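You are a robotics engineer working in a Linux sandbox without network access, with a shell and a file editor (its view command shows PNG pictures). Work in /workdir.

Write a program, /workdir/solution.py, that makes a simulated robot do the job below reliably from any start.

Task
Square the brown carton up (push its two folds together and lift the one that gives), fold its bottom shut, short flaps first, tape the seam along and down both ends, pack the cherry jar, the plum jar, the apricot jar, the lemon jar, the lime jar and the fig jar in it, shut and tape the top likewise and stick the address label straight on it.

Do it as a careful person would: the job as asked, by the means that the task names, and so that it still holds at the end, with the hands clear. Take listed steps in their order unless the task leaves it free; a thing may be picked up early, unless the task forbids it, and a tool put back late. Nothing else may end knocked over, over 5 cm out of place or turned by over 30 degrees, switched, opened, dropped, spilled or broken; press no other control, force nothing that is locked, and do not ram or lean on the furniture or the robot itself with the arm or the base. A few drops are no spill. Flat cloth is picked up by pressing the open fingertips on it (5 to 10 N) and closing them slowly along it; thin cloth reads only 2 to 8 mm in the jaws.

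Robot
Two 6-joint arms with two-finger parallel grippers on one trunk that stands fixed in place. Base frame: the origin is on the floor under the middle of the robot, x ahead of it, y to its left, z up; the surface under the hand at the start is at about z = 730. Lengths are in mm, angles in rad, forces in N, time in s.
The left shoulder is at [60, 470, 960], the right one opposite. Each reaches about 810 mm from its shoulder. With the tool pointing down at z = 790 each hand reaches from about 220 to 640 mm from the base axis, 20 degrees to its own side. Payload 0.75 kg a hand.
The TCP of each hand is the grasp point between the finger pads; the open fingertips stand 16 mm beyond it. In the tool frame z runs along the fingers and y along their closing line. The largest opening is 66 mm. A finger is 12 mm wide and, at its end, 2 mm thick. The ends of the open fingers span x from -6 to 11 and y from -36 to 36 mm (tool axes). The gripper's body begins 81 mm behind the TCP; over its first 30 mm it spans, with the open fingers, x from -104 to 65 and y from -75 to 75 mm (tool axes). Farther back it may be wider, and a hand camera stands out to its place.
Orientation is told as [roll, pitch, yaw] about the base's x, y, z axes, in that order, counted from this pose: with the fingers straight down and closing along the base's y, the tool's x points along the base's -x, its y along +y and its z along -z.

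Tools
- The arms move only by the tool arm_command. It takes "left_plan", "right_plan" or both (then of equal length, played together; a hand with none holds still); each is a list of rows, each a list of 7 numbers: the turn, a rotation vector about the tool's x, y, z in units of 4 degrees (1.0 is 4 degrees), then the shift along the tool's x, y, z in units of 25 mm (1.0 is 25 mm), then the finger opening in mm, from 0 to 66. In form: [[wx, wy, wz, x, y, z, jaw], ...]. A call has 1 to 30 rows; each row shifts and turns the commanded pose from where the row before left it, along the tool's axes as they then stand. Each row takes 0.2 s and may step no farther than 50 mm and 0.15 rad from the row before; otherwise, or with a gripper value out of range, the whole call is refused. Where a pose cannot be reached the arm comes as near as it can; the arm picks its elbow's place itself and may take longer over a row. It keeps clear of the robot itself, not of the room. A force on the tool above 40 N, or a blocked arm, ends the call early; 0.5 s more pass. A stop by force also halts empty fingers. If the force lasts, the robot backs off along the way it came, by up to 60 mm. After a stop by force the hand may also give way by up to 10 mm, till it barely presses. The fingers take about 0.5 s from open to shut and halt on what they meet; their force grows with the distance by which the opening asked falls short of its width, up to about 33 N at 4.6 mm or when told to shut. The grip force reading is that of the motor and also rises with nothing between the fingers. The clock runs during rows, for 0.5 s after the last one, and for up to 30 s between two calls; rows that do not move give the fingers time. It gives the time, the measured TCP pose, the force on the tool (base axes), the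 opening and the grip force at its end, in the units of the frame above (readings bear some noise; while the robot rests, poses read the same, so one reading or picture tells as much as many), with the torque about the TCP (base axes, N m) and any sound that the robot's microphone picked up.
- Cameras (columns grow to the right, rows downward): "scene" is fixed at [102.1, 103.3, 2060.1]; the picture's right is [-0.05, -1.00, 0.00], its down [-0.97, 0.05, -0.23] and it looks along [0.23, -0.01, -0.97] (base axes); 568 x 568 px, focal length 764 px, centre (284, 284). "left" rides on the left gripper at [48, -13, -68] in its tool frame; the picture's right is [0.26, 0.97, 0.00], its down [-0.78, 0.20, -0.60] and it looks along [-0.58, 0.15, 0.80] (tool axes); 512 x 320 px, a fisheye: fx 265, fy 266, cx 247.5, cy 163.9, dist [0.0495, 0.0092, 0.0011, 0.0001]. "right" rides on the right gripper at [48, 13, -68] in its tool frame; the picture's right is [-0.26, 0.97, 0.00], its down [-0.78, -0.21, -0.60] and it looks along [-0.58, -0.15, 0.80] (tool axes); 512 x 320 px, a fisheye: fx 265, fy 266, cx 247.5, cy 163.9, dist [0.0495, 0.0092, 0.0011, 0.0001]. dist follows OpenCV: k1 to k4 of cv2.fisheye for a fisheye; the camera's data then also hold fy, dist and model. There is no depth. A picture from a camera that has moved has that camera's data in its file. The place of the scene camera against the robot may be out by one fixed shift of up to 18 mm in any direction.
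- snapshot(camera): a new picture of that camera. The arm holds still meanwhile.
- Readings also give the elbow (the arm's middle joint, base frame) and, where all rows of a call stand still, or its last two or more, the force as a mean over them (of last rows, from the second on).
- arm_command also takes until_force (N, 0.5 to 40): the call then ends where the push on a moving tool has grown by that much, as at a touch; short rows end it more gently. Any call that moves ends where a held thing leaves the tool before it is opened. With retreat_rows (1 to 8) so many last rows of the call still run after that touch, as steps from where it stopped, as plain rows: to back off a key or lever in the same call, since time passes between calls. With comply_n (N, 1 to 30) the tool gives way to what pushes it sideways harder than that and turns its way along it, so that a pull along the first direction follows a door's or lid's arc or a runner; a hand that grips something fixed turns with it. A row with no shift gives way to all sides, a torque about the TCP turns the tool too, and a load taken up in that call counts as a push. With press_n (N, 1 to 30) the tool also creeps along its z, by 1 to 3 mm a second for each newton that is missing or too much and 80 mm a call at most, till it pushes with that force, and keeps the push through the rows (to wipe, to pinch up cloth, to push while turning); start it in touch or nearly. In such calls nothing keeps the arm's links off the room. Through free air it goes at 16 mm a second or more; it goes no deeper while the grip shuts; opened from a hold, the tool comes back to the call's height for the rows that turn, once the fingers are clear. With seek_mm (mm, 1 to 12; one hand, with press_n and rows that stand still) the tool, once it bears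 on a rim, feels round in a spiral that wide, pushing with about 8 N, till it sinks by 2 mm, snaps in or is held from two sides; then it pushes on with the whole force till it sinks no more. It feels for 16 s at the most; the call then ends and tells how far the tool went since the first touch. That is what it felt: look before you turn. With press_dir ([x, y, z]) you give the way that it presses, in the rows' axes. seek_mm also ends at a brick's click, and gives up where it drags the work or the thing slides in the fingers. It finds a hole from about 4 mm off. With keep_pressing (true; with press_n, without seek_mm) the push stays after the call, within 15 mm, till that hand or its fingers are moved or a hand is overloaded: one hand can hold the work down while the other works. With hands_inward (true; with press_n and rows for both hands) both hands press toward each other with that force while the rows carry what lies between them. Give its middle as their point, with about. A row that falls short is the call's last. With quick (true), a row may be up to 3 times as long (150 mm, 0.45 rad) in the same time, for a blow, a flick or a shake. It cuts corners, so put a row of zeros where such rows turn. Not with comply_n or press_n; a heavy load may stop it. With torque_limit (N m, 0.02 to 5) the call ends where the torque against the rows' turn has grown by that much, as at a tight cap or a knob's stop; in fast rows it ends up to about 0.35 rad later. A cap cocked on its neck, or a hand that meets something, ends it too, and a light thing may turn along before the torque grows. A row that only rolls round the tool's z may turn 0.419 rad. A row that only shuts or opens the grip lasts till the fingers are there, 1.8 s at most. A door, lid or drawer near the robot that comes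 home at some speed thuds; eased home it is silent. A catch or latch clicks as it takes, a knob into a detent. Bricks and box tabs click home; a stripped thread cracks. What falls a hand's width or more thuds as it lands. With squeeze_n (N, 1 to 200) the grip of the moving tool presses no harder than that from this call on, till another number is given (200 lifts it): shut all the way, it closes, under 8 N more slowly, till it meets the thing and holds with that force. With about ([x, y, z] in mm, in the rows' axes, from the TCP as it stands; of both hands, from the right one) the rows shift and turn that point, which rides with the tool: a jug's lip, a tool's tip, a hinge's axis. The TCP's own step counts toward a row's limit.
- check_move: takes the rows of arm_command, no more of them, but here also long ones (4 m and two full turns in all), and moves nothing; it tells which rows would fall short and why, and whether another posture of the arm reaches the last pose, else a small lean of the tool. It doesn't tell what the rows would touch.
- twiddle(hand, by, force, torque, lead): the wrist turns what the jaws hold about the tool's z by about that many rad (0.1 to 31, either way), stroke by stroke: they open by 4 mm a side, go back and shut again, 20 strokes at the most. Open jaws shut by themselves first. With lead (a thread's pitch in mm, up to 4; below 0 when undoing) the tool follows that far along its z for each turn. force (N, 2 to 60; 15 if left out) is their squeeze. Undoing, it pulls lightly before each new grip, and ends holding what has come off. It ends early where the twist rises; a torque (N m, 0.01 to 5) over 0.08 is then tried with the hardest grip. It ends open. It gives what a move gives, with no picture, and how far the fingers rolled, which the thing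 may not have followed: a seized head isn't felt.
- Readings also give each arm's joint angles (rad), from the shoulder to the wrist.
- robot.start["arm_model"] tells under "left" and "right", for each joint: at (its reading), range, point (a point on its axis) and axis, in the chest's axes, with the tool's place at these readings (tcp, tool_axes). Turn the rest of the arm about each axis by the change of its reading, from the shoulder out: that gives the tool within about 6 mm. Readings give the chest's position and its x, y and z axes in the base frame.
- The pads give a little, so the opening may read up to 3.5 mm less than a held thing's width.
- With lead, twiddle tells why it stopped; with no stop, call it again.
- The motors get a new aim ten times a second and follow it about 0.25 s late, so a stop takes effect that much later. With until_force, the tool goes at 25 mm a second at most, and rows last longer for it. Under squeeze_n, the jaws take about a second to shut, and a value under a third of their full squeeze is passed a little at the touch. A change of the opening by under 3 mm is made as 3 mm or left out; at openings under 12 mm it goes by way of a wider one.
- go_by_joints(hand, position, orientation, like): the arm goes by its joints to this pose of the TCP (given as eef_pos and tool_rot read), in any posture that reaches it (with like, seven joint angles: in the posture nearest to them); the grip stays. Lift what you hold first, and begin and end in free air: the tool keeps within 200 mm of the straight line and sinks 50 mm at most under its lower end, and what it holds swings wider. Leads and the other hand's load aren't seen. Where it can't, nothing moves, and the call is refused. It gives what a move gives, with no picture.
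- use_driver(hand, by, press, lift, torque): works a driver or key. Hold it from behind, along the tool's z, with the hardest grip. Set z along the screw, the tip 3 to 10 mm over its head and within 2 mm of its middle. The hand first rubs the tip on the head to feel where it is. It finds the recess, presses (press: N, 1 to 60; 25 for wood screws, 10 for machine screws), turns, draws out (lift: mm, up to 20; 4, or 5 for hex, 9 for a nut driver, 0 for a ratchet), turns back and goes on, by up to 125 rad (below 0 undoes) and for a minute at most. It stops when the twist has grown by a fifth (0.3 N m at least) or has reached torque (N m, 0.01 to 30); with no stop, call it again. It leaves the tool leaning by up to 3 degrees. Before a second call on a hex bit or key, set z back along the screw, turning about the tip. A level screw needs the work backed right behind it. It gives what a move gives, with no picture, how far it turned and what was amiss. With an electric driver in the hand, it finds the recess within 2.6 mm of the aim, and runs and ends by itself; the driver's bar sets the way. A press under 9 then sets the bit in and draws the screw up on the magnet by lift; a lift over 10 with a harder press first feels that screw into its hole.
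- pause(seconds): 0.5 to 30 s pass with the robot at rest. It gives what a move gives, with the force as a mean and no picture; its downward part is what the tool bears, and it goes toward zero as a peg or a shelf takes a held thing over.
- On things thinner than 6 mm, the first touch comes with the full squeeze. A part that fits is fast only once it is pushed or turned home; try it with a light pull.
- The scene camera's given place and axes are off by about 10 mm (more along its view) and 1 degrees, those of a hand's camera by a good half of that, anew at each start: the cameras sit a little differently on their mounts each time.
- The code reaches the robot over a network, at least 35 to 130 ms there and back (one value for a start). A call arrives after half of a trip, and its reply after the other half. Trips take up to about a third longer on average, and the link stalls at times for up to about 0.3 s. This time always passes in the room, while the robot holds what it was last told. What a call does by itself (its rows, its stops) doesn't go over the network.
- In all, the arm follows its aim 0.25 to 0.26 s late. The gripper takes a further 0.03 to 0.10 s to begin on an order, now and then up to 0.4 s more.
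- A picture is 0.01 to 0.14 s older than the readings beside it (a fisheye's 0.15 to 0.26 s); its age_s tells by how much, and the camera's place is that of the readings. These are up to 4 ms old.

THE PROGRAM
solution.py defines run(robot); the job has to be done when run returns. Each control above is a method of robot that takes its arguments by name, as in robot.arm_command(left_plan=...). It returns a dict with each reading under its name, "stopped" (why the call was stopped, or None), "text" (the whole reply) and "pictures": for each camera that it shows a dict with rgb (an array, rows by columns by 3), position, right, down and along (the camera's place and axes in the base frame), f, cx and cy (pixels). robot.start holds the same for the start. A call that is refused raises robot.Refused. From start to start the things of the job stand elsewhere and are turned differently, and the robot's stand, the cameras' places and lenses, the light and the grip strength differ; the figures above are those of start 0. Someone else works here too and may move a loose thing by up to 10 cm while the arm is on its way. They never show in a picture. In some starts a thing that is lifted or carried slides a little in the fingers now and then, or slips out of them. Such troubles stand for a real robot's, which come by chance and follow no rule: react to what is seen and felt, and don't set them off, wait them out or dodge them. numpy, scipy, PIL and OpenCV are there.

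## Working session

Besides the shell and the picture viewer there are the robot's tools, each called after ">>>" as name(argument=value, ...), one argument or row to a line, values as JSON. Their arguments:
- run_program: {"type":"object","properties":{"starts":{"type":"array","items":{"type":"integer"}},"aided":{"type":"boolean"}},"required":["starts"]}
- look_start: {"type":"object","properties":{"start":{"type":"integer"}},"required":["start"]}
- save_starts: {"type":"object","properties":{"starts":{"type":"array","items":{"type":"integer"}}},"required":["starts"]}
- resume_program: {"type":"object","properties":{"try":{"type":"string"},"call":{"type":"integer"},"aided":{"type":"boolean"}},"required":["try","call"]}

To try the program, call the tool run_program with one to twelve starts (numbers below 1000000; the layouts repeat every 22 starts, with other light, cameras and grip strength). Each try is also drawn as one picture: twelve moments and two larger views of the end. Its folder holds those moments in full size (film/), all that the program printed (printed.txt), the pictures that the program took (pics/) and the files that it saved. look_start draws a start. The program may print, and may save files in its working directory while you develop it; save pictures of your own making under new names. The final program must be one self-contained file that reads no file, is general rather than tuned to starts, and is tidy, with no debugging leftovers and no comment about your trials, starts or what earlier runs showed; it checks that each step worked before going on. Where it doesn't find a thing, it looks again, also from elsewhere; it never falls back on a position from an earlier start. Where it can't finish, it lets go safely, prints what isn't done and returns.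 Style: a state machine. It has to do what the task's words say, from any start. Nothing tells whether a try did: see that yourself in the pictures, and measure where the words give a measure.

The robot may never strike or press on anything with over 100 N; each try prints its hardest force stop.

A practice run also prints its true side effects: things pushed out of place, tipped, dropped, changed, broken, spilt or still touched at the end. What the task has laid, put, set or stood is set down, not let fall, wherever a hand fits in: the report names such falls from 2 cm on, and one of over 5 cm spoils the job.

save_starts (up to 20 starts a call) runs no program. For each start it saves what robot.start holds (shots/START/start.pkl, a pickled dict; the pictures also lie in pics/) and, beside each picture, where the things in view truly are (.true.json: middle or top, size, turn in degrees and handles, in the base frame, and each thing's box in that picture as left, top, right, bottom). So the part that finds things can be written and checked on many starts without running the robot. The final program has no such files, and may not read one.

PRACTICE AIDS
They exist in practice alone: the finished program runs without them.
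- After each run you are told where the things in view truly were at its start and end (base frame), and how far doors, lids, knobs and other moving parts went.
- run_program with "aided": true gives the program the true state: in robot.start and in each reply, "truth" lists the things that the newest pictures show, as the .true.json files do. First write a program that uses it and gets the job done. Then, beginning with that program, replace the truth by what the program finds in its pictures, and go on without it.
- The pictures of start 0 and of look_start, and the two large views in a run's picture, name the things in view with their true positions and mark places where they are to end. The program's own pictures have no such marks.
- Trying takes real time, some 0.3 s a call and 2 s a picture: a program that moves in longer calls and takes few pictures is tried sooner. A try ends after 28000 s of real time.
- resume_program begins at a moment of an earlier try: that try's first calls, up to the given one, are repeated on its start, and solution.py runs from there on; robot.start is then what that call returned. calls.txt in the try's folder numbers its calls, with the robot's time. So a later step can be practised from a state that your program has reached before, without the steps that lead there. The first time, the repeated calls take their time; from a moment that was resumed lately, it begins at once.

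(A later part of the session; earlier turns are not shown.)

```bash
cd /workdir; cat src/b_jars.py src/c_fit.py src/c_travel.py
```

```text
# ---------------------------------------------------------------- finding the jars

JARS = ('cherry', 'plum', 'apricot', 'lemon', 'lime', 'fig')
LID_COLOURS = {'cherry': (0.72, 0.13, 0.16), 'plum': (0.40, 0.20, 0.55), 'apricot': (0.95, 0.48, 0.14),
               'lemon': (0.92, 0.78, 0.16), 'lime': (0.30, 0.58, 0.20), 'fig': (0.40, 0.25, 0.19)}
JAR_RADIUS, LID_RADIUS, JAR_HEIGHT = 24.0, 23.0, 46.0
LID_LEVEL = TABLE + JAR_HEIGHT


def balanced(picture):
    """The picture with the table's colour made 1, 1, 1."""
    if not hasattr(picture, 'white'):
        rgb = picture.rgb[::4, ::4].reshape(-1, 3).astype(float) + 1
        pale = rgb[rgb.min(1) > 0.72 * rgb.max(1)]
        pale = pale if len(pale) > 100 else rgb
        picture.white = np.median(pale[pale.sum(1) >= np.percentile(pale.sum(1), 70)], axis=0)
    return (picture.rgb / picture.white).astype(np.float32)


def plan_view(picture, low, high, z, step):
    """The picture as it lies on a level: its colours, where it shows anything, and the points."""
    xs, ys = np.meshgrid(np.arange(low[0], high[0], step), np.arange(low[1], high[1], step), indexing='ij')
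    points = np.stack([xs, ys, np.full(xs.shape, z)], -1)
    pixels = picture.project(points)
    sight = points - picture.T[:3, 3]
    steep = -sight[..., 2] > 0.42 * np.linalg.norm(sight, axis=-1)
    return picture.sample(pixels, balanced(picture)), picture.shows(pixels) & steep, points


def lid_candidates(picture, low, high, z):
    """Places where an even, coloured disc of a lid's size stands out from all that is round it."""
    step = 2.0
    colours, shown, points = plan_view(picture, low, high, z, step)
    image = np.log(cv2.GaussianBlur(colours, (0, 0), 0.8) + 0.08)
    disc = cv2.circle(np.zeros((19, 19), np.float32), (9, 9), 9, 1.0, -1)
    disc /= disc.sum()
    mean = cv2.filter2D(image, -1, disc)
    spread = np.sqrt(np.maximum(cv2.filter2D(image * image, -1, disc) - mean * mean, 0).sum(-1))
    contrast = [np.linalg.norm(np.roll(image, np.round(14 * level(a)[:2]).astype(int), (0, 1)) - mean, axis=-1)
                for a in range(0, 360, 20)]
    score = np.percentile(contrast, 15, axis=0) / (spread + 0.04) * shown * (np.ptp(mean, axis=-1) > 0.06)
    peaks = (score == cv2.dilate(score, np.ones((15, 15), np.uint8))) & (score > 1.0)
    return points[peaks][np.argsort(-score[peaks])[:14]]


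def trace_lid(picture, centre):
    """Fit the lid's rim near a guess; its near half may not show against the jar. Gives its middle and its colour, or None."""
    image = balanced(picture)
    angles = np.radians(np.arange(0, 360, 9))
    ways = np.stack([np.cos(angles), np.sin(angles), 0 * angles], -1)
    terms = np.stack([np.cos(angles), np.sin(angles), 1 + 0 * angles, np.cos(2 * angles), np.sin(2 * angles)], -1)
    radii, far = np.arange(12, 34, 0.5), ways @ unit(centre - picture.T[:3, 3]) > -0.1
    for _ in range(3):
        pixels = picture.project(centre + ways[:, None] * radii[:, None])
        profile = picture.sample(pixels, image)
        inner = sum(np.roll(profile[:, :8].mean(1, keepdims=True), k, 0) for k in (-1, 0, 1)) / 3
        change = np.linalg.norm(profile - inner, axis=-1) / (np.linalg.norm(inner, axis=-1) + 1e-3)
        slope = cv2.GaussianBlur(np.gradient(change, axis=1), (7, 1), 1.0)
        onset = radii[np.argmax(slope / (0.12 + change) * np.exp(-0.5 * ((radii - LID_RADIUS) / 7) ** 2), axis=1), None]
        slope = np.where(np.abs(radii - onset - 1) <= 3, slope, 0)
        peak = np.maximum(slope - 0.6 * slope.max(1, keepdims=True), 1e-9)
        rim = peak @ radii / peak.sum(1) - LID_RADIUS
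        seen = picture.shows(pixels[:, 24]) & (slope.max(1) > 0.006)
        weight = trust = seen * np.minimum(slope.max(1) / 0.03, 1)
        for _ in range(6):
            normal = terms.T * weight @ terms + np.diag([0.01, 0.01, 0.5, 3, 3])
            fit = np.linalg.solve(normal, terms.T * weight @ rim)
            miss = rim - terms @ fit
            weight = trust / (1 + (miss / 0.8) ** 2)
        centre = centre + vec(fit[0], fit[1], 0)
    good = seen & (np.abs(miss) < 1.3)
    if max(good.mean(), good[far].mean() - 0.1) > 0.72 and abs(fit[2]) < 3.5 and np.hypot(*fit[:2]) < 2:
        return centre, np.median(profile[:, :6].reshape(-1, 3), axis=0)
    return None


def lid_misfit(colour, name):
    """How badly a colour fits that of a jar's lid, in any light and under any glare; under 1 it fits."""
    parts = np.column_stack([LID_COLOURS[name], np.ones(3)])
    light, glare = np.clip(np.linalg.lstsq(parts, colour, rcond=None)[0], (0.15, -0.05), (1.5, 0.75))
    miss = np.linalg.norm(parts @ (light, glare) - colour) / (np.ptp(colour) + 0.1) + 0.06 * abs(math.log(light))
    return miss / 0.27 if np.ptp(colour) > 0.04 else 9.0


def lid_name(colour):
    return min(JARS, key=lambda name: lid_misfit(colour, name))


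def find_lids(picture, low=(170, -380), high=(760, 480), z=LID_LEVEL):
    """The lids that a picture shows, as (middle, colour)."""
    found = []
    for guess in lid_candidates(picture, low, high, z):
        lid = trace_lid(picture, guess)
        if lid and lid_misfit(lid[1], lid_name(lid[1])) < 1 and all(np.linalg.norm(lid[0] - other) > 20 for other, _ in found):
            found.append(lid)
    return found


def bare_spots(picture):
    """Places on the table, at the level of a lid, where the picture shows room for a jar."""
    colours, shown, points = plan_view(picture, (190, -350), (700, 430), TABLE, 5.0)
    bare = shown & (colours.min(2) > 0.5) & (np.ptp(colours, axis=2) < 0.14)
    room = cv2.distanceTransform(np.pad(bare, 1).astype(np.uint8), cv2.DIST_L2, 5)[1:-1, 1:-1] * 5
    return points[::3, ::3][room[::3, ::3] > 44] + JAR_HEIGHT * Z


# ---------------------------------------------------------------- calibration

JOINT_DOUBT = np.radians([1.5, 0.5, 0.7, 4.0, 0.7, 5.0])
MOUNT_DOUBT = vec(5, 5, 12, 0.008, 0.008, 0.008)
SCENE_DOUBT = vec(14, 14, 24, 0.016, 0.016, 0.016)
FINGER_CORNERS = {'left': np.array([[8, -35, 16], [8, 32.5, 16]]), 'right': np.array([[8, -32.5, 16], [8, 35, 16]])}


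def finger_corners(pictures):
    """The pixels of the open fingers' far corners. The fingers are what stays dark in all of a hand's pictures."""
    light = np.max([balanced(picture).max(2) for picture in pictures], axis=0)
    light = cv2.resize(cv2.GaussianBlur(light, (0, 0), 0.7), None, fx=4, fy=4, interpolation=cv2.INTER_LINEAR)
    dark = cv2.morphologyEx((light < 0.6 * np.median(light[:600, 700:1300])).astype(np.uint8), cv2.MORPH_OPEN, np.ones((3, 3)))
    _, parts = cv2.connectedComponents(dark)
    corners = []
    for root, outward in ((parts[720:, 40:360], vec(0.6, -0.8)), (parts[720:, 1680:2000], vec(-0.6, -0.8))):
        if not root.any():
            raise Trouble('the fingers do not show in the hand camera')
        pixels = (np.argwhere(parts == np.bincount(root[root > 0]).argmax())[:, ::-1] + 0.5) / 4 - 0.5
        reach = pixels @ outward
        corners.append(pixels[reach > reach.max() - 1.5].mean(0))
    return np.array(corners)


def adjust(rig, sightings, corners, jars, noise):
    """Fit the joints' offsets, the cameras' mounts and the jars' places to (picture, jar, pixel) sightings."""
    names = list(jars)
    pictures = list(dict.fromkeys(picture for picture, _, _ in sightings))
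    doubt = np.concatenate([JOINT_DOUBT, MOUNT_DOUBT] * 2 + [SCENE_DOUBT, np.full(2 * len(names), 60.0)])

    def misses(x):
        v = x * doubt
        for arm, part in zip(rig.arms.values(), v[:24].reshape(2, 12)):
            arm.offset, arm.mount = part[:6], pose(part[6:9], spin(part[9:]))
        rig.scene_shift = pose(v[24:27], spin(v[27:30]))
        for picture in pictures:
            rig.place(picture)
        places = {name: jars[name] + (*shift, 0) for name, shift in zip(names, v[30:].reshape(-1, 2))}
        miss = [picture.project(places[name]) - pixel for picture, name, pixel in sightings]
        for picture, pixels in corners:
            side = picture.camera
            miss += list((picture.project(FINGER_CORNERS[side], MOUNT[side] @ rig[side].mount) - pixels) / 5)
        return np.array(miss), places

    def residuals(x, scale):
        miss = misses(x)[0] / scale
        size = np.linalg.norm(miss, axis=1, keepdims=True) + 1e-9
        return np.concatenate([(miss * np.sqrt(4 * np.log1p(size ** 2 / 4)) / size).ravel(), x])

    x = np.zeros(len(doubt))
    for scale in (8 * noise, 3 * noise, noise):
        x = least_squares(residuals, x, args=(scale,), max_nfev=15, ftol=1e-4).x
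    miss, places = misses(x)
    return places, np.linalg.norm(miss, axis=1)


def calibrate(rig, pictures):
    """Learn the errors of both arms and of all cameras from the lids in many pictures. Gives the jars' places."""
    seen = [(picture, lid_name(colour), middle) for picture in pictures for middle, colour in find_lids(picture)]
    jars = {name: np.median([middle for _, other, middle in seen if other == name], axis=0)
            for name in JARS if sum(other == name for _, other, _ in seen) >= 2}
    if len(jars) < 4:
        raise Trouble('too few jars in view to calibrate the arms')
    by_hand = [[picture for picture in pictures if picture.camera == side] for side in SIDE]
    corners = [(views[0], finger_corners(views)) for views in by_hand]
    jars, _ = adjust(rig, [(p, name, p.project(middle)) for p, name, middle in seen if name in jars], corners, jars, 1.0)
    for picture in pictures:
        rig.place(picture)
    lids = [(picture, name, trace_lid(picture, jars[name])) for picture in pictures for name in jars]
    sightings = [(picture, name, picture.project(lid[0])) for picture, name, lid in lids if lid]
    jars, miss = adjust(rig, sightings, corners, jars, 0.6)
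    for side in SIDE:
        if sum(m < 1.5 and picture.camera == side for m, (picture, _, _) in zip(miss, sightings)) < 10:
            raise Trouble(f'too few sightings to calibrate the {side} arm')
    rig.miss = miss
    return jars


# ---------------------------------------------------------------- fitting shapes to pictures

CORNERS = np.array([(a, b, c) for a in (-1, 1) for b in (-1, 1) for c in (-1, 1)], float)


class View:
    """The part of a picture round a point, as a pinhole camera with so many mm to a pixel there would see it."""

    def __init__(self, picture, centre, reach, scale):
        self.origin, self.half = picture.T[:3, 3], round(reach / scale)
        self.R, self.focal = aim(centre - self.origin, picture.T[:3, 1]), np.linalg.norm(centre - self.origin) / scale
        rays = np.stack(np.meshgrid(*[np.arange(-self.half, self.half + 1.0)] * 2, [self.focal]), -1)[:, :, 0]
        pixels = picture.project(self.origin + rays @ self.R.T)
        self.shown = picture.shows(pixels)
        self.colours = cv2.GaussianBlur(picture.sample(pixels, balanced(picture)), (0, 0), 0.8)
        light = np.sqrt(self.colours.mean(2)) * self.shown
        self.slopes = [np.minimum(np.abs(np.diff(light, axis=axis)) / scale, 0.04) / 0.04 - 0.15 for axis in (0, 1)]
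        self.scale = scale

    def draw(self, solids):
        """An image that holds the number, from 1 on, of the last of the convex solids that covers each pixel."""
        image = np.zeros(self.shown.shape, np.uint8)
        for number, points in enumerate(solids, 1):
            p = (points - self.origin) @ self.R
            pixels = 16 * (self.half + self.focal * p[:, :2] / np.maximum(p[:, 2:], 5))
            cv2.fillConvexPoly(image, cv2.convexHull(np.round(pixels).astype(np.int32)), number, shift=4)
        return image

    def edge_support(self, image):
        """How much of the drawing's outlines, in mm, lies on edges in the picture."""
        return (self.slopes[0][image[1:] != image[:-1]].sum() + self.slopes[1][image[:, 1:] != image[:, :-1]].sum()) * self.scale

    def area_support(self, region, likeness):
        """The sum of the likeness over a region, in square mm."""
        return cv2.mean(likeness, region.view(np.uint8))[0] * np.count_nonzero(region) * self.scale ** 2

    def likeness(self, tint, low, high):
        """From -1 to 1, how surely each pixel has a tint between the limits. Dark ones may be something in front."""
        sure = np.clip(np.minimum(tint - low, high - tint) / 0.06, -1, 1)
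        return (np.maximum(sure, -np.clip(self.colours.mean(2) * 2.5 - 0.4, 0.15, 1)) * self.shown).astype(np.float32)

    @property
    def warmth(self):
        red, _, blue = np.moveaxis(self.colours, -1, 0)
        return (red - blue) / (red + blue + 0.03)


def climb(score, values, strides, sizes):
    """Search for the values with the best score, along each of the strides in turn and in ever shorter steps."""
    best = score(values)
    for size in sizes:
        for stride in strides:
            for step in (size * stride, -size * stride):
                start = best
                while (trial := max((score(values + k * step), k) for k in (1, 2)))[0] > best:
                    best, values = trial[0], values + trial[1] * step
                if best > start:
                    break
    return values


# ---------------------------------------------------------------- travel through free air

PARK = vec(0.55, -0.35, 1.93, 0, 1.56, 0)
# Balls that cover a hand: x, y, z in tool axes, and the radius.
HAND_BALLS = np.array([[2, -34, 8, 9], [2, 34, 8, 9], [-6, -42, -35, 20], [-6, 42, -35, 20], [-8, -58, -92, 22], [-8, 58, -92, 22],
                       [-8, 0, -105, 36], [47, 0, -84, 22], [-80, 0, -100, 30], [0, 0, -155, 45], [0, 0, -205, 45]], float)


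class Block:
    """A box-shaped obstacle: its pose and its half sizes, and a radius by which it is larger all round."""

    def __init__(self, T, half, radius=0.0):
        self.into, self.half, self.radius = inv(T), np.asarray(half, float), radius

    def distance(self, points):
        out = np.abs(apply(self.into, points)) - self.half
        return np.linalg.norm(np.maximum(out, 0), axis=-1) + np.minimum(out.max(-1), 0) - self.radius


def is_clear(path, blocks, balls=HAND_BALLS):
    """Whether the hand keeps off the blocks in all of these poses."""
    points = np.array([apply(T, balls[:, :3]) for T in path])
    return all(np.min(block.distance(points) - balls[:, 3]) > 4 for block in blocks)


ROOM = [Block(pose([500, 0, 640]), [900, 900, 140]),  # the table and the low things on it
        Block(pose([0, 0, 740]), [172, 900, 98]),  # the robot's stand
        Block(pose([790, 350, 800], turn(Y, 35)), [70, 330, 250])]  # the leaflet


def arm_balls(side, q, load=()):
    T, joints, _ = chain(side, q)
    balls = np.vstack([HAND_BALLS, *load])
    forearm = np.linspace(joints[2], joints[3], 4, endpoint=False)
    return np.vstack([apply(T, balls[:, :3]), forearm]), np.append(balls[:, 3], [42] * 4)


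def other(side):
    return 'right' if side == 'left' else 'left'


class Traveller(Rig):
    """A rig that finds its own way between the places where it works."""

    def __init__(self, robot):
        super().__init__(robot)
        self.blocks, self.loads = {}, {side: () for side in SIDE}

    def clearance(self, side, q, beside=None):
        points, radii = arm_balls(side, q, self.loads[side])
        room = min(np.min(block.distance(points) - radii) for block in [*ROOM, *self.blocks.values()])
        theirs, sizes = arm_balls(other(side), self[other(side)].goal if beside is None else beside, self.loads[other(side)])
        return min(room, np.min(np.linalg.norm(points[:, None] - theirs, axis=-1) - radii[:, None] - sizes))

    def ease(self, side, q, path):
        """The least margin from the joints' ends, a straight wrist and the furniture on the way from posture q through the poses."""
        worst = 0.35
        for A, B in zip(path[:1] + path, path):
            for T in between(A, B, steps(A, B, 40, 8)):
                last, q = q, nearest_posture(side, T, q)
                if q is None:
                    return -1.0
                points, radii = arm_balls(side, q - self[side].offset, self.loads[side])
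                room = min(np.min(block.distance(points) - radii) for block in ROOM[1:])
                worst = min(worst, margin(side, q - self[side].offset), 2 * wrist_bend(last, q)[0] - 0.1, 0.1 + room / 100)
        return worst

    def best(self, side, path):
        return max((self.ease(side, q, path) for q in postures(side, path[0])), default=-1)

    def can(self, side, paths, least=0.25):
        return any(self.ease(side, q, path) > least for path in paths for q in postures(side, path[0])[:1])

    def prefer(self, side, paths):
        """The first of the paths that the arm follows with ease; all of them if there is no such one."""
        return next(([path] for path in paths if self.can(side, [path], 0.2)), paths)

    def entry(self, side, paths):
        """Of equally good paths, the one that the arm follows best, and the posture in which to begin it."""
        options = []
        for path in paths:
            for q in postures(side, path[0]):
                room = self.ease(side, q, path)
                if room > 0.04:
                    flipped = q[4] < 0.15
                    options.append((room * 8 - np.abs(q - PARK)[3:].sum() / 3 - 2 * flipped, q, path))
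        if not options:
            raise Trouble(f'the {side} hand has no way to work at {np.round(paths[0][0][:3, 3])}')
        return max(options, key=lambda option: option[0])[1:]

    def raised(self, side, q, height):
        """Postures that have the tool of posture q higher up."""
        T = forward(side, q)
        options = [nearest_posture(side, shifted(T, (max(height - T[2, 3], 0)) * Z + toward), q)
                   for toward in (0 * Z, 70 * unit((shoulder(side) - T[:3, 3]) * (1, 1, 0)))]
        return [option for option in options if margin(side, option) > 0.08 and option[4] * q[4] > 0][:1]

    def route(self, side, q):
        start = self[side].goal
        routes = [[q]]
        for height in (940, 1040, 1120):
            up, down = self.raised(side, start, height), self.raised(side, q, height)
            routes += [down + [q], up + [q], up + down + [q], up + [PARK] + down + [q]]
        floor = min(20, self.clearance(side, start) - 2, self.clearance(side, q) - 2)

        def cost(stops):
            legs = list(zip([start] + stops, stops))
            room = min(self.clearance(side, p) for a, b in legs for p in np.linspace(a, b, 11))
            return max(floor - room, 0) + sum(np.max(np.abs(b - a) * (2, 2, 2, 1, 1, 1)) + 0.1 for a, b in legs)

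        return min(routes, key=cost)

    def track(self, side, stops):
        """The postures, row by row, on the way through the stops."""
        track, pace = [self[side].goal], 0.65 if len(self.loads[side]) else 1.0
        for q in stops:
            n = max(steps(forward(side, track[-1]), forward(side, q), 42 * pace, 7.5 * pace), math.ceil(np.abs(q - track[-1]).max() / 0.2))
            track += list(np.linspace(track[-1], q, n + 1)[1:])
        return track[1:]

    def follow(self, side, stops, jaw):
        """Go through the stops. Rows cannot take the wrist through straight, so there it goes by its joints."""
        start, ahead = self[side].goal, []
        for stop in stops:
            if start[4] * stop[4] < 0:
                straight, bend = start + (stop - start) * start[4] / (start[4] - stop[4]), np.eye(6)[4] * np.sign(stop[4])
                self.play({side: self.track(side, ahead + [straight - 0.3 * bend])}, jaw, NO_PUSH)
                self.go_by_joints(side, straight + 0.3 * bend)
                ahead = []
            start, ahead = stop, ahead + [stop]
        self.play({side: self.track(side, ahead)}, jaw, NO_PUSH)

    def travel(self, jaw=None, **goals):
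        """Bring one hand or both to postures, keeping clear of the room and of each other."""
        if len(goals) == 2 and all(q[4] * self[side].goal[4] > 0 for side, q in goals.items()):
            tracks = {side: self.track(side, self.route(side, q)) for side, q in goals.items()}
            n = max(map(len, tracks.values()))
            tracks = {side: track + track[-1:] * (n - len(track)) for side, track in tracks.items()}
            apiece = min(self.clearance(side, q, PARK) for side in tracks for q in tracks[side])
            if min(self.clearance('left', a, b) for a, b in zip(tracks['left'], tracks['right'])) > min(15, apiece - 1):
                return self.play(tracks, jaw, NO_PUSH)
        for side, q in goals.items():
            self.follow(side, self.route(side, q), jaw)

    def begin(self, jaw=None, **choices):
        """Travel to the first pose of the best of each hand's paths. Gives the paths that were chosen."""
        chosen = {side: self.entry(side, paths) for side, paths in choices.items()}
        self.travel(jaw, **{side: q for side, (q, _) in chosen.items()})
        self.settle(*chosen)
        return [path for _, path in chosen.values()]

    def park(self, *sides):
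        sides = [side for side in sides or SIDE if np.abs(self[side].goal - PARK).max() > 0.05]
        if sides:
            self.travel(**{side: PARK for side in sides})

    def peek(self, side, target, distance=320):
        """A picture of a place from an empty hand, which has it in view above its open fingers."""
        toward = unit((target - shoulder(side)) * (1, 1, 0))
        views = [[pose(target - far * leaning(toward, tilt), aim(leaning(toward, tilt - 16), cross(Z, toward)))]
                 for far in (distance, 0.8 * distance) for tilt in (25, 38, 52, 10, 65, -5)]
        self.park(other(side))
        self.begin(66, **{side: self.prefer(side, views)})
        return self.picture(side)


def either_roll(path):
    """A path, and the same with the fingers changing places."""
    return [list(path), [T @ pose(0 * Z, turn(Z, 180)) for T in path]]
```

```bash
cd /workdir; cat src/d_carton.py src/e_gun.py src/e_label.py
```

```text
# ---------------------------------------------------------------- the carton

LONG, SHORT, DEEP, FLAP, CARD = 210.0, 150.0, 112.0, 75.0, 3.0
SHORT_FLAPS, LONG_FLAPS = (0, 2), (1, 3)


class Lying:
    """The carton flat or on its side. Its frame is on the table under the lower long wall, x toward its top end."""

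    parts, strides, hinges = (), np.diag([4.0, 4, 1.5, 3]), [3]

    def __init__(self, x, y, yaw, opening):
        self.values, self.opening = vec(x, y, yaw, opening), opening
        self.T = pose([x, y, TABLE], turn(Z, yaw))
        self.slope = vec(0, -cos(opening), sin(opening)) * SHORT
        self.middle = self.T @ pose(self.slope / 2)

    def changed(self, values):
        return Lying(*values)

    def bent(self, hinge):
        """The values with other openings and the same middle."""
        return [vec(*apply(self.middle, cos(a) * SHORT / 2 * Y)[:2], self.values[2], a) for a in (2, *range(10, 111, 8))]

    def plates(self, eye):
        """The corners of each wall with its two flaps, in the order in which they cover each other."""
        along, slant = vec(DEEP / 2 + FLAP, 0, 0), turn(X, -self.opening)
        lower, upper = (CORNERS * (along + (0, 105, 1.6)) + lift for lift in (1.6 * Z, self.slope + 3.6 * Z + 1.6 * unit(self.slope)))
        ends = [(CORNERS * (along + (-4, 75, 1.6))) @ slant.T + self.slope / 2 + 3 * Z + side * (105 + 1.6 * sin(self.opening)) * Y
                for side in (-1, 1)]
        ends = ends if apply(inv(self.middle), eye) @ slant[:, 2] > 0 else ends[::-1]
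        return [apply(self.T, plate) for plate in (lower, *ends, upper)]

    def block(self):
        return Block(self.middle, [DEEP / 2 + FLAP, (LONG + abs(self.slope[1])) / 2, self.slope[2] / 2 + 8])


class Standing:
    """The carton on one end. Its frame is in the middle of the upper rim, x along the long walls.

    The upper flaps are numbered from +x round to the left; their angles count inward from upright.
    """

    strides, hinges = np.vstack([np.diag([4.0, 4, 2, 2, 5, 5, 5, 5]), [0, 0, 2, -2, 0, 0, 0, 0]]), [5, 7, 4, 6]

    def __init__(self, x, y, yaw, skew, *flaps, rim):
        self.values, self.yaw, self.skew, self.flaps, self.rim = vec(x, y, yaw, skew, *flaps), yaw, skew, vec(*flaps), rim
        self.T = pose([x, y, rim], turn(Z, yaw))
        self.u, self.v, self.middle = self.T[:3, :3].T[0], self.T[:3, :3].T[1], self.T[:3, 3]

    def flap(self, i, angle=None):
        """A flap's frame: in the middle of its hinge, y out of its outer face and z toward its edge."""
        sign = 1 if i < 2 else -1
        if i in SHORT_FLAPS:
            place, outward = vec(sign * 106, 0, -4), sign * level(self.skew)
        else:
            place, outward = sign * 76 * level(90 + self.skew), sign * Y
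        return self.T @ pose(place, aim(Z, outward) @ turn(X, self.flaps[i] if angle is None else angle))

    def changed(self, values):
        return Standing(*values, rim=self.rim)

    def bent(self, hinge):
        """The values with one flap at other angles."""
        return [np.where(np.arange(8) == hinge, a, self.values) for a in range(-66, 91, 6)]

    def plates(self, eye):
        """The corners of the floor, if there is one yet, of each wall and of each upper flap, in the order in which they cover each other."""
        height, shear = (self.rim - TABLE) / 2, np.array([X, level(90 + self.skew), Z])
        floor = [CORNERS * (105, 75, 1) - (2 * height - 5) * Z] * (height < 70)
        walls = [CORNERS * half + middle for sign in (1, -1) for half, middle in
                 (((1.6, 76, height - 2), (106.5 * sign, 0, -height - 2)), ((106, 1.6, height), (0, 76.5 * sign, -height)))]
        walls.sort(key=lambda wall: (apply(inv(self.T), eye) - wall.mean(0))[:2] @ unit(wall.mean(0)[:2]))
        frames = [self.flap(i) for i in range(4)]
        order = sorted(range(4), key=lambda i: (apply(inv(frames[i]), eye)[1] > 0, i % 2, -np.linalg.norm(frames[i][:3, 3] - eye)))
        flaps = [apply(frames[i], CORNERS * ((71, 102)[i % 2], 1.6, FLAP / 2) + FLAP / 2 * Z) for i in order]
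        return [apply(self.T, plate @ shear) for plate in floor + walls] + flaps

    def folded(self, angles):
        return Standing(*self.values[:4], *[angles.get(i, a) for i, a in enumerate(self.flaps)], rim=self.rim)

    def block(self):
        out = FLAP * np.sin(np.radians(np.clip(-self.flaps, 0, 90)))
        top = self.rim + FLAP * max(map(cos, self.flaps))
        return Block(shifted(self.T, ((top + TABLE) / 2 - self.rim) * Z),
                     [108 + out[::2].max(), 78 + out[1::2].max(), (top - TABLE) / 2])

    @cached_property
    def parts(self):
        """Blocks that cover the walls and the upper flaps closely."""
        body = Block(shifted(self.T, (TABLE - self.rim) / 2 * Z), [108, 78, (self.rim - TABLE) / 2])
        return [body] + [Block(self.flap(i) @ pose(FLAP / 2 * Z), [(SHORT, LONG)[i % 2] / 2, 2, FLAP / 2]) for i in range(4)]


def middle_of(carton):
    return np.vstack(carton.plates(Z)).mean(0)


class CartonFit:
    """How well cartons near a guess fit the brown shape and its edges in some pictures, at so many mm to a pixel."""

    def __init__(self, pictures, guess, near, scale):
        reach = np.linalg.norm(np.vstack(near.plates(Z)) - middle_of(near), axis=1).max() + 20 * scale - 10
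        self.guess, self.views = guess, [View(picture, middle_of(near), reach, scale) for picture in pictures]
        self.browns = [view.likeness(view.warmth, 0.15, 0.62) for view in self.views]

    def drawings(self, values):
        carton = self.guess.changed(values)
        return [view.draw(carton.plates(view.origin)) for view in self.views]

    def score(self, values):
        doubt = np.abs(values - self.guess.values) / np.abs(self.guess.strides).max(0)
        return sum(view.area_support(image > 0, brown) + 4 * view.edge_support(image)
                   for view, brown, image in zip(self.views, self.browns, self.drawings(values))) - 60 * np.sqrt(doubt).sum() * len(self.views)

    def agreement(self, values):
        """The share of the brown shape that agrees with the carton's outline."""
        wrong = right = 0
        for brown, image in zip(self.browns, self.drawings(values)):
            rim = (cv2.dilate(image, np.ones((21, 21))) > 0) & (image == 0)
            wrong += np.sum((image > 0) & (brown < -0.5)) + np.sum(rim & (brown > 0.5))
            right += np.sum((image > 0) & (brown > 0))
        return 1 - wrong / max(right, 1)


def fit_carton(pictures, guess, hinges):
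    """The carton near a guess that best fits the pictures, with some hinges free to be at any angle; and how well it agrees."""
    fixed = [hinge for hinge in guess.hinges if hinge not in hinges]
    rigid = [stride for stride in guess.strides if not stride[guess.hinges].any()]
    values = climb(CartonFit(pictures, guess, guess, 4.0).score, guess.values, rigid, (4, 2, 1, 0.5))
    fit = CartonFit(pictures, guess, guess.changed(values), 1.6)
    values = climb(fit.score, values, rigid, (0.5, 0.25))
    for hinge in hinges:
        values = max([values, *guess.changed(values).bent(hinge)], key=fit.score)
    values = climb(fit.score, values, [stride for stride in guess.strides if not stride[fixed].any()], (0.5, 0.25, 0.25, 0.12))
    return guess.changed(values), fit.agreement(values)


# ---------------------------------------------------------------- the tape gun
# Its frame is in the roller's middle: x away from the handle, y to the side of the roll, z along the roller.


def gun_grip(droop):
    """The gun's pose in the tool's axes when it hangs so far from square to the fingers."""
    return pose(-4 * Z, turn(Y, -droop) @ turn(X, 180)) @ pose([182, -32, 0])


GUN_GRASP = inv(gun_grip(35))  # slanted, so that the gun's weight can turn it but little before its handle meets the hand
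GUN_BALLS = np.array([[0, 0, 0, 28], [-20, 25, 0, 28], [-106, 58, 0, 58], [-200, 32, 0, 20], [-280, 32, 0, 20]], float)


def gun_load(grip):
    return np.column_stack([apply(grip, GUN_BALLS[:, :3]), GUN_BALLS[:, 3]])


GRIP_YIELD = 2.5  # degrees for each N m
BY_WALL, ON_TOP = 120.5, 14.5  # the roller's middle when it touches an end wall or the top
# The stages of taping: the roller's place along the seam and its height, the gun's slant, and the force on the roller.
# The roller would stick at the carton's edges, so at each of them it leaves the carton and lands anew.
ROLLER_WAY = {'to near end': [(-160, 40, 95, 0, 0), (-129, -55, 95, 0, 0)],
              'near end': [(-BY_WALL, -55, 95, -6, 0), (-BY_WALL, -30, 95, -6, 0), (-BY_WALL, 0, 95, -6, 0)],
              'to top': [(-126, 14, 95, 0, 0), (-116, 30, 92, 0, 0), (-95, 24, 92, 0, 0)],
              'first half': [(-95, ON_TOP, 92, 0, 1), (-93, ON_TOP, 92, 0, 6), (-70, ON_TOP, 92, 0, 8), (-10, ON_TOP, 86, 0, 8)],
              'second half': [(50, ON_TOP, 83, 0, 8), (102, ON_TOP, 80, 0, 8)],
              'to far end': [(112, 24, 76, 0, 0), (128, 20, 62, 0, 0), (132, 4, 46, 0, 0), (128, -10, 36, 0, 0)],
              'far end': [(BY_WALL, -12, 36, 7, 0), (BY_WALL, -35, 36, 7, 0), (BY_WALL, -60, 36, 7, 0)],
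              'cut': [(BY_WALL, -58, 56, 7, 0)],
              'away': [(145, -45, 54, 0, 0), (145, 70, 54, 0, 0)]}

CIRCLE = np.array([level(a) for a in range(0, 360, 10)])
BALL = np.array([level(a) * cos(b) + Z * sin(b) for a in range(0, 360, 45) for b in (-90, -45, 0, 45, 90)])
HANDLE = ((CORNERS * (59, 5, 10))[:, None] + 6 * BALL).reshape(-1, 3) + (-230, 32, 0)
ROLL = np.vstack([55 * CIRCLE + (-106, 58, z) for z in (-24, 24)])
HUB = 38 * CIRCLE + (-106, 58, 24)
GUN_LEVEL = TABLE + 29


def gun_colours(view):
    """How surely each pixel is red like the handle and the hub, and how surely it is orange like the tape."""
    red, green, blue = np.moveaxis(view.colours, -1, 0)
    hue = (green - blue) / (np.abs(red - blue) + 0.01)
    return (np.minimum(view.likeness(view.warmth, 0.14, 2), view.likeness(hue / 2, -1, 0.11)),
            np.minimum(view.likeness(view.warmth, 0.22, 2), view.likeness(hue / 2, 0.13, 0.4)))


def fit_gun(view, guess, free):
    """The gun's pose near a guess that best fits a view, and the share of the gun that shows in its right colours.

    It may shift and turn about its grip in those of the six ways that are listed as free.
    """
    red, orange = gun_colours(view)
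    grip = pose(GUN_GRASP[:3, 3])

    def placed(values):
        return guess @ grip @ pose(values[:3], spin(np.radians(values[3:]))) @ inv(grip)

    def support(values):
        image = view.draw([apply(placed(values), solid) for solid in (ROLL, HUB, HANDLE)])
        return view.area_support(image == 1, orange) + view.area_support(image > 1, red), image

    def score(values):
        area, image = support(values)
        return area + view.scale * view.edge_support(image)

    ways = np.eye(6)[free]
    strides = [*ways, *[a + k * b for i, a in enumerate(ways) for b in ways[:i] for k in (1, -1)]]
    values = climb(score, np.zeros(6), strides, (4, 2, 1, 1, 0.5, 0.5, 0.25))
    area, image = support(values)
    return placed(values), area / max(view.area_support(image > 0, view.shown.astype(np.float32)), 1)


def spot_gun(picture):
    """The pose of the gun where it lies on the table, or None if the picture does not show it."""
    step = 4.0
    colours, shown, points = plan_view(picture, (150, -300), (800, 900), GUN_LEVEL + 20, step)
    red, green, blue = np.moveaxis(colours, -1, 0)
    hue, warm = (green - blue) / (np.abs(red - blue) + 0.01), shown & (red - blue > 0.2 * (red + blue + 0.03))
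    is_red, is_orange = ((warm & mask).astype(np.float32) for mask in (hue < 0.22, (hue > 0.26) & (hue < 0.8)))
    radius = step * np.hypot(*np.mgrid[-14:15, -14:15])
    hub, ring = (mask / np.float32(mask.sum()) for mask in (radius < 35, (radius > 41) & (radius < 54)))
    score = np.minimum(cv2.filter2D(is_red, -1, hub), cv2.filter2D(is_orange, -1, ring))
    if score.max() < 0.45:
        return None
    middle, line = points[np.unravel_index(score.argmax(), score.shape)], np.linspace((-290, 32, 0), (-170, 32, 0), 20)
    poses = [pose(middle - 20 * Z, turn(Z, yaw)) @ pose([106, -58, 0]) for yaw in range(0, 360, 3)]
    cells = np.array([(apply(T, line) - points[0, 0])[:, 1::-1] / step for T in poses])
    reds = picture.sample(cells, cv2.blur(is_red, (5, 5))).mean(1)
    guess = poses[reds.argmax()]
    gun, share = fit_gun(View(picture, apply(guess, [-170, 45, 0]), 170, 1.2), guess, [0, 1, 5])
    return gun if reds.max() > 0.4 and share > 0.5 else None


# ---------------------------------------------------------------- the label
# Its frame is in its middle, x from the end that overhangs the feeder to the other one.

LABEL_HALF, LABEL_LEVEL = vec(57, 38), TABLE + 75


def feeder_blocks(label):
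    """The feeder, and the end of the label that stands out from it."""
    return [Block(label @ pose([24, 0, -38]), [60, 61, 38]), Block(label, [*LABEL_HALF, 1])]


LABEL_TILT, LABEL_PINCH = 22, vec(-40, 0, 0)


def label_holds(side):
    """Poses, in the label's frame, in which a hand pinches the free end from its own side."""
    return [tip(LABEL_PINCH, turn(Y, LABEL_TILT) @ turn(Z, -SIDE[side] * swing) @ aim(X, up * Z)) for swing in (30, 15, 45, 60, 75, 0) for up in (1, -1)]


def peel_path(label, hold):
    before = backed(hold, 35)
    return [label @ T for T in (shifted(before, 70 * Z), before, hold, shifted(hold, vec(-8, 0, 25)), shifted(hold, vec(0, 0, 110)))]


def lay_path(place, hold):
    """The far end of the label meets the carton first; the hand comes down about that end, and draws out."""
    arc = [about(LABEL_HALF[0] * X, Y, a) @ about(LABEL_PINCH, Y, -a) @ hold for a in (40, 22, 12, 4)]
    return [place @ T for T in (*arc, shifted(arc[-1], vec(-45, 0, 10)))]


def spot_label(picture):
    """A first guess of the label's pose: a pale oblong with a dark frame round three of its sides; or None."""
    step, reach = 3.0, 29
    colours, shown, points = plan_view(picture, (360, -400), (840, 320), LABEL_LEVEL, step)
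    light = np.where(shown, np.clip(colours.min(2), 0.4, 1.3), 0.8).astype(np.float32)
    grid = np.stack(np.meshgrid(*[np.arange(-reach, reach + 1) * step] * 2, [0], indexing='ij'), -1)[:, :, 0]
    best = 0.5, None
    for yaw in range(-48, 49, 4):
        a, b, _ = np.moveaxis(grid @ turn(Z, yaw), -1, 0)
        inside = (np.abs(a) < LABEL_HALF[0] - 1) & (np.abs(b) < LABEL_HALF[1] - 1) & (a > -20)
        frame = (-20 < a) & (a < 78) & (np.abs(b) < 56) & ((a > LABEL_HALF[0] + 1) | (np.abs(b) > LABEL_HALF[1] + 1))
        score = cv2.filter2D(light, -1, (inside / inside.sum() - frame / frame.sum()).astype(np.float32))
        if score.max() > best[0]:
            best = score.max(), pose(points[np.unravel_index(score.argmax(), score.shape)], turn(Z, yaw))
    return best[1]


def trace_label(picture, label):
    """Fit the label's edges near a guess of its pose. Gives its pose, or None if too little of them shows."""
    light = balanced(picture).min(2)
    spots = [(a, b) for a in np.linspace(-50, 50, 15) for b in (-38, 38)] + [(a, b) for a in (-57, 57) for b in np.linspace(-32, 32, 11)]
    spots = np.array([(a, b, 0) for a, b in spots])
    outward = np.sign(spots) * (np.abs(spots) == (*LABEL_HALF, 1))
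    terms = np.column_stack([outward[:, :2], np.cross(spots, outward)[:, 2]])
    for reach in (12, 6, 4):
        offsets = np.linspace(-reach, reach, 41)
        pixels = picture.project(apply(label, spots[:, None] + outward[:, None] * offsets[:, None]))
        profile = cv2.GaussianBlur(picture.sample(pixels, light), (5, 1), 1.2)
        fall = np.gradient(np.maximum.accumulate(profile[:, ::-1], axis=1), axis=1)[:, ::-1]
        peak = np.maximum(fall - 0.6 * fall.max(1, keepdims=True), 1e-9)
        edge, seen = peak @ offsets / peak.sum(1), picture.shows(pixels[:, 20]) & (np.ptp(profile, axis=1) > 0.12)
        weight = seen.astype(float)
        for _ in range(8):
            fit = np.linalg.solve(terms.T * weight @ terms + np.diag([0.01, 0.01, 10]), terms.T * weight @ edge)
            miss = edge - terms @ fit
            weight = seen / (1 + (miss / 1.0) ** 2)
        label = label @ pose([*fit[:2], 0], roll_z(fit[2]))
    good = seen & (np.abs(miss) < 2)
    return label if good[:30].sum() > 14 and good[30:].sum() > 6 else None
```

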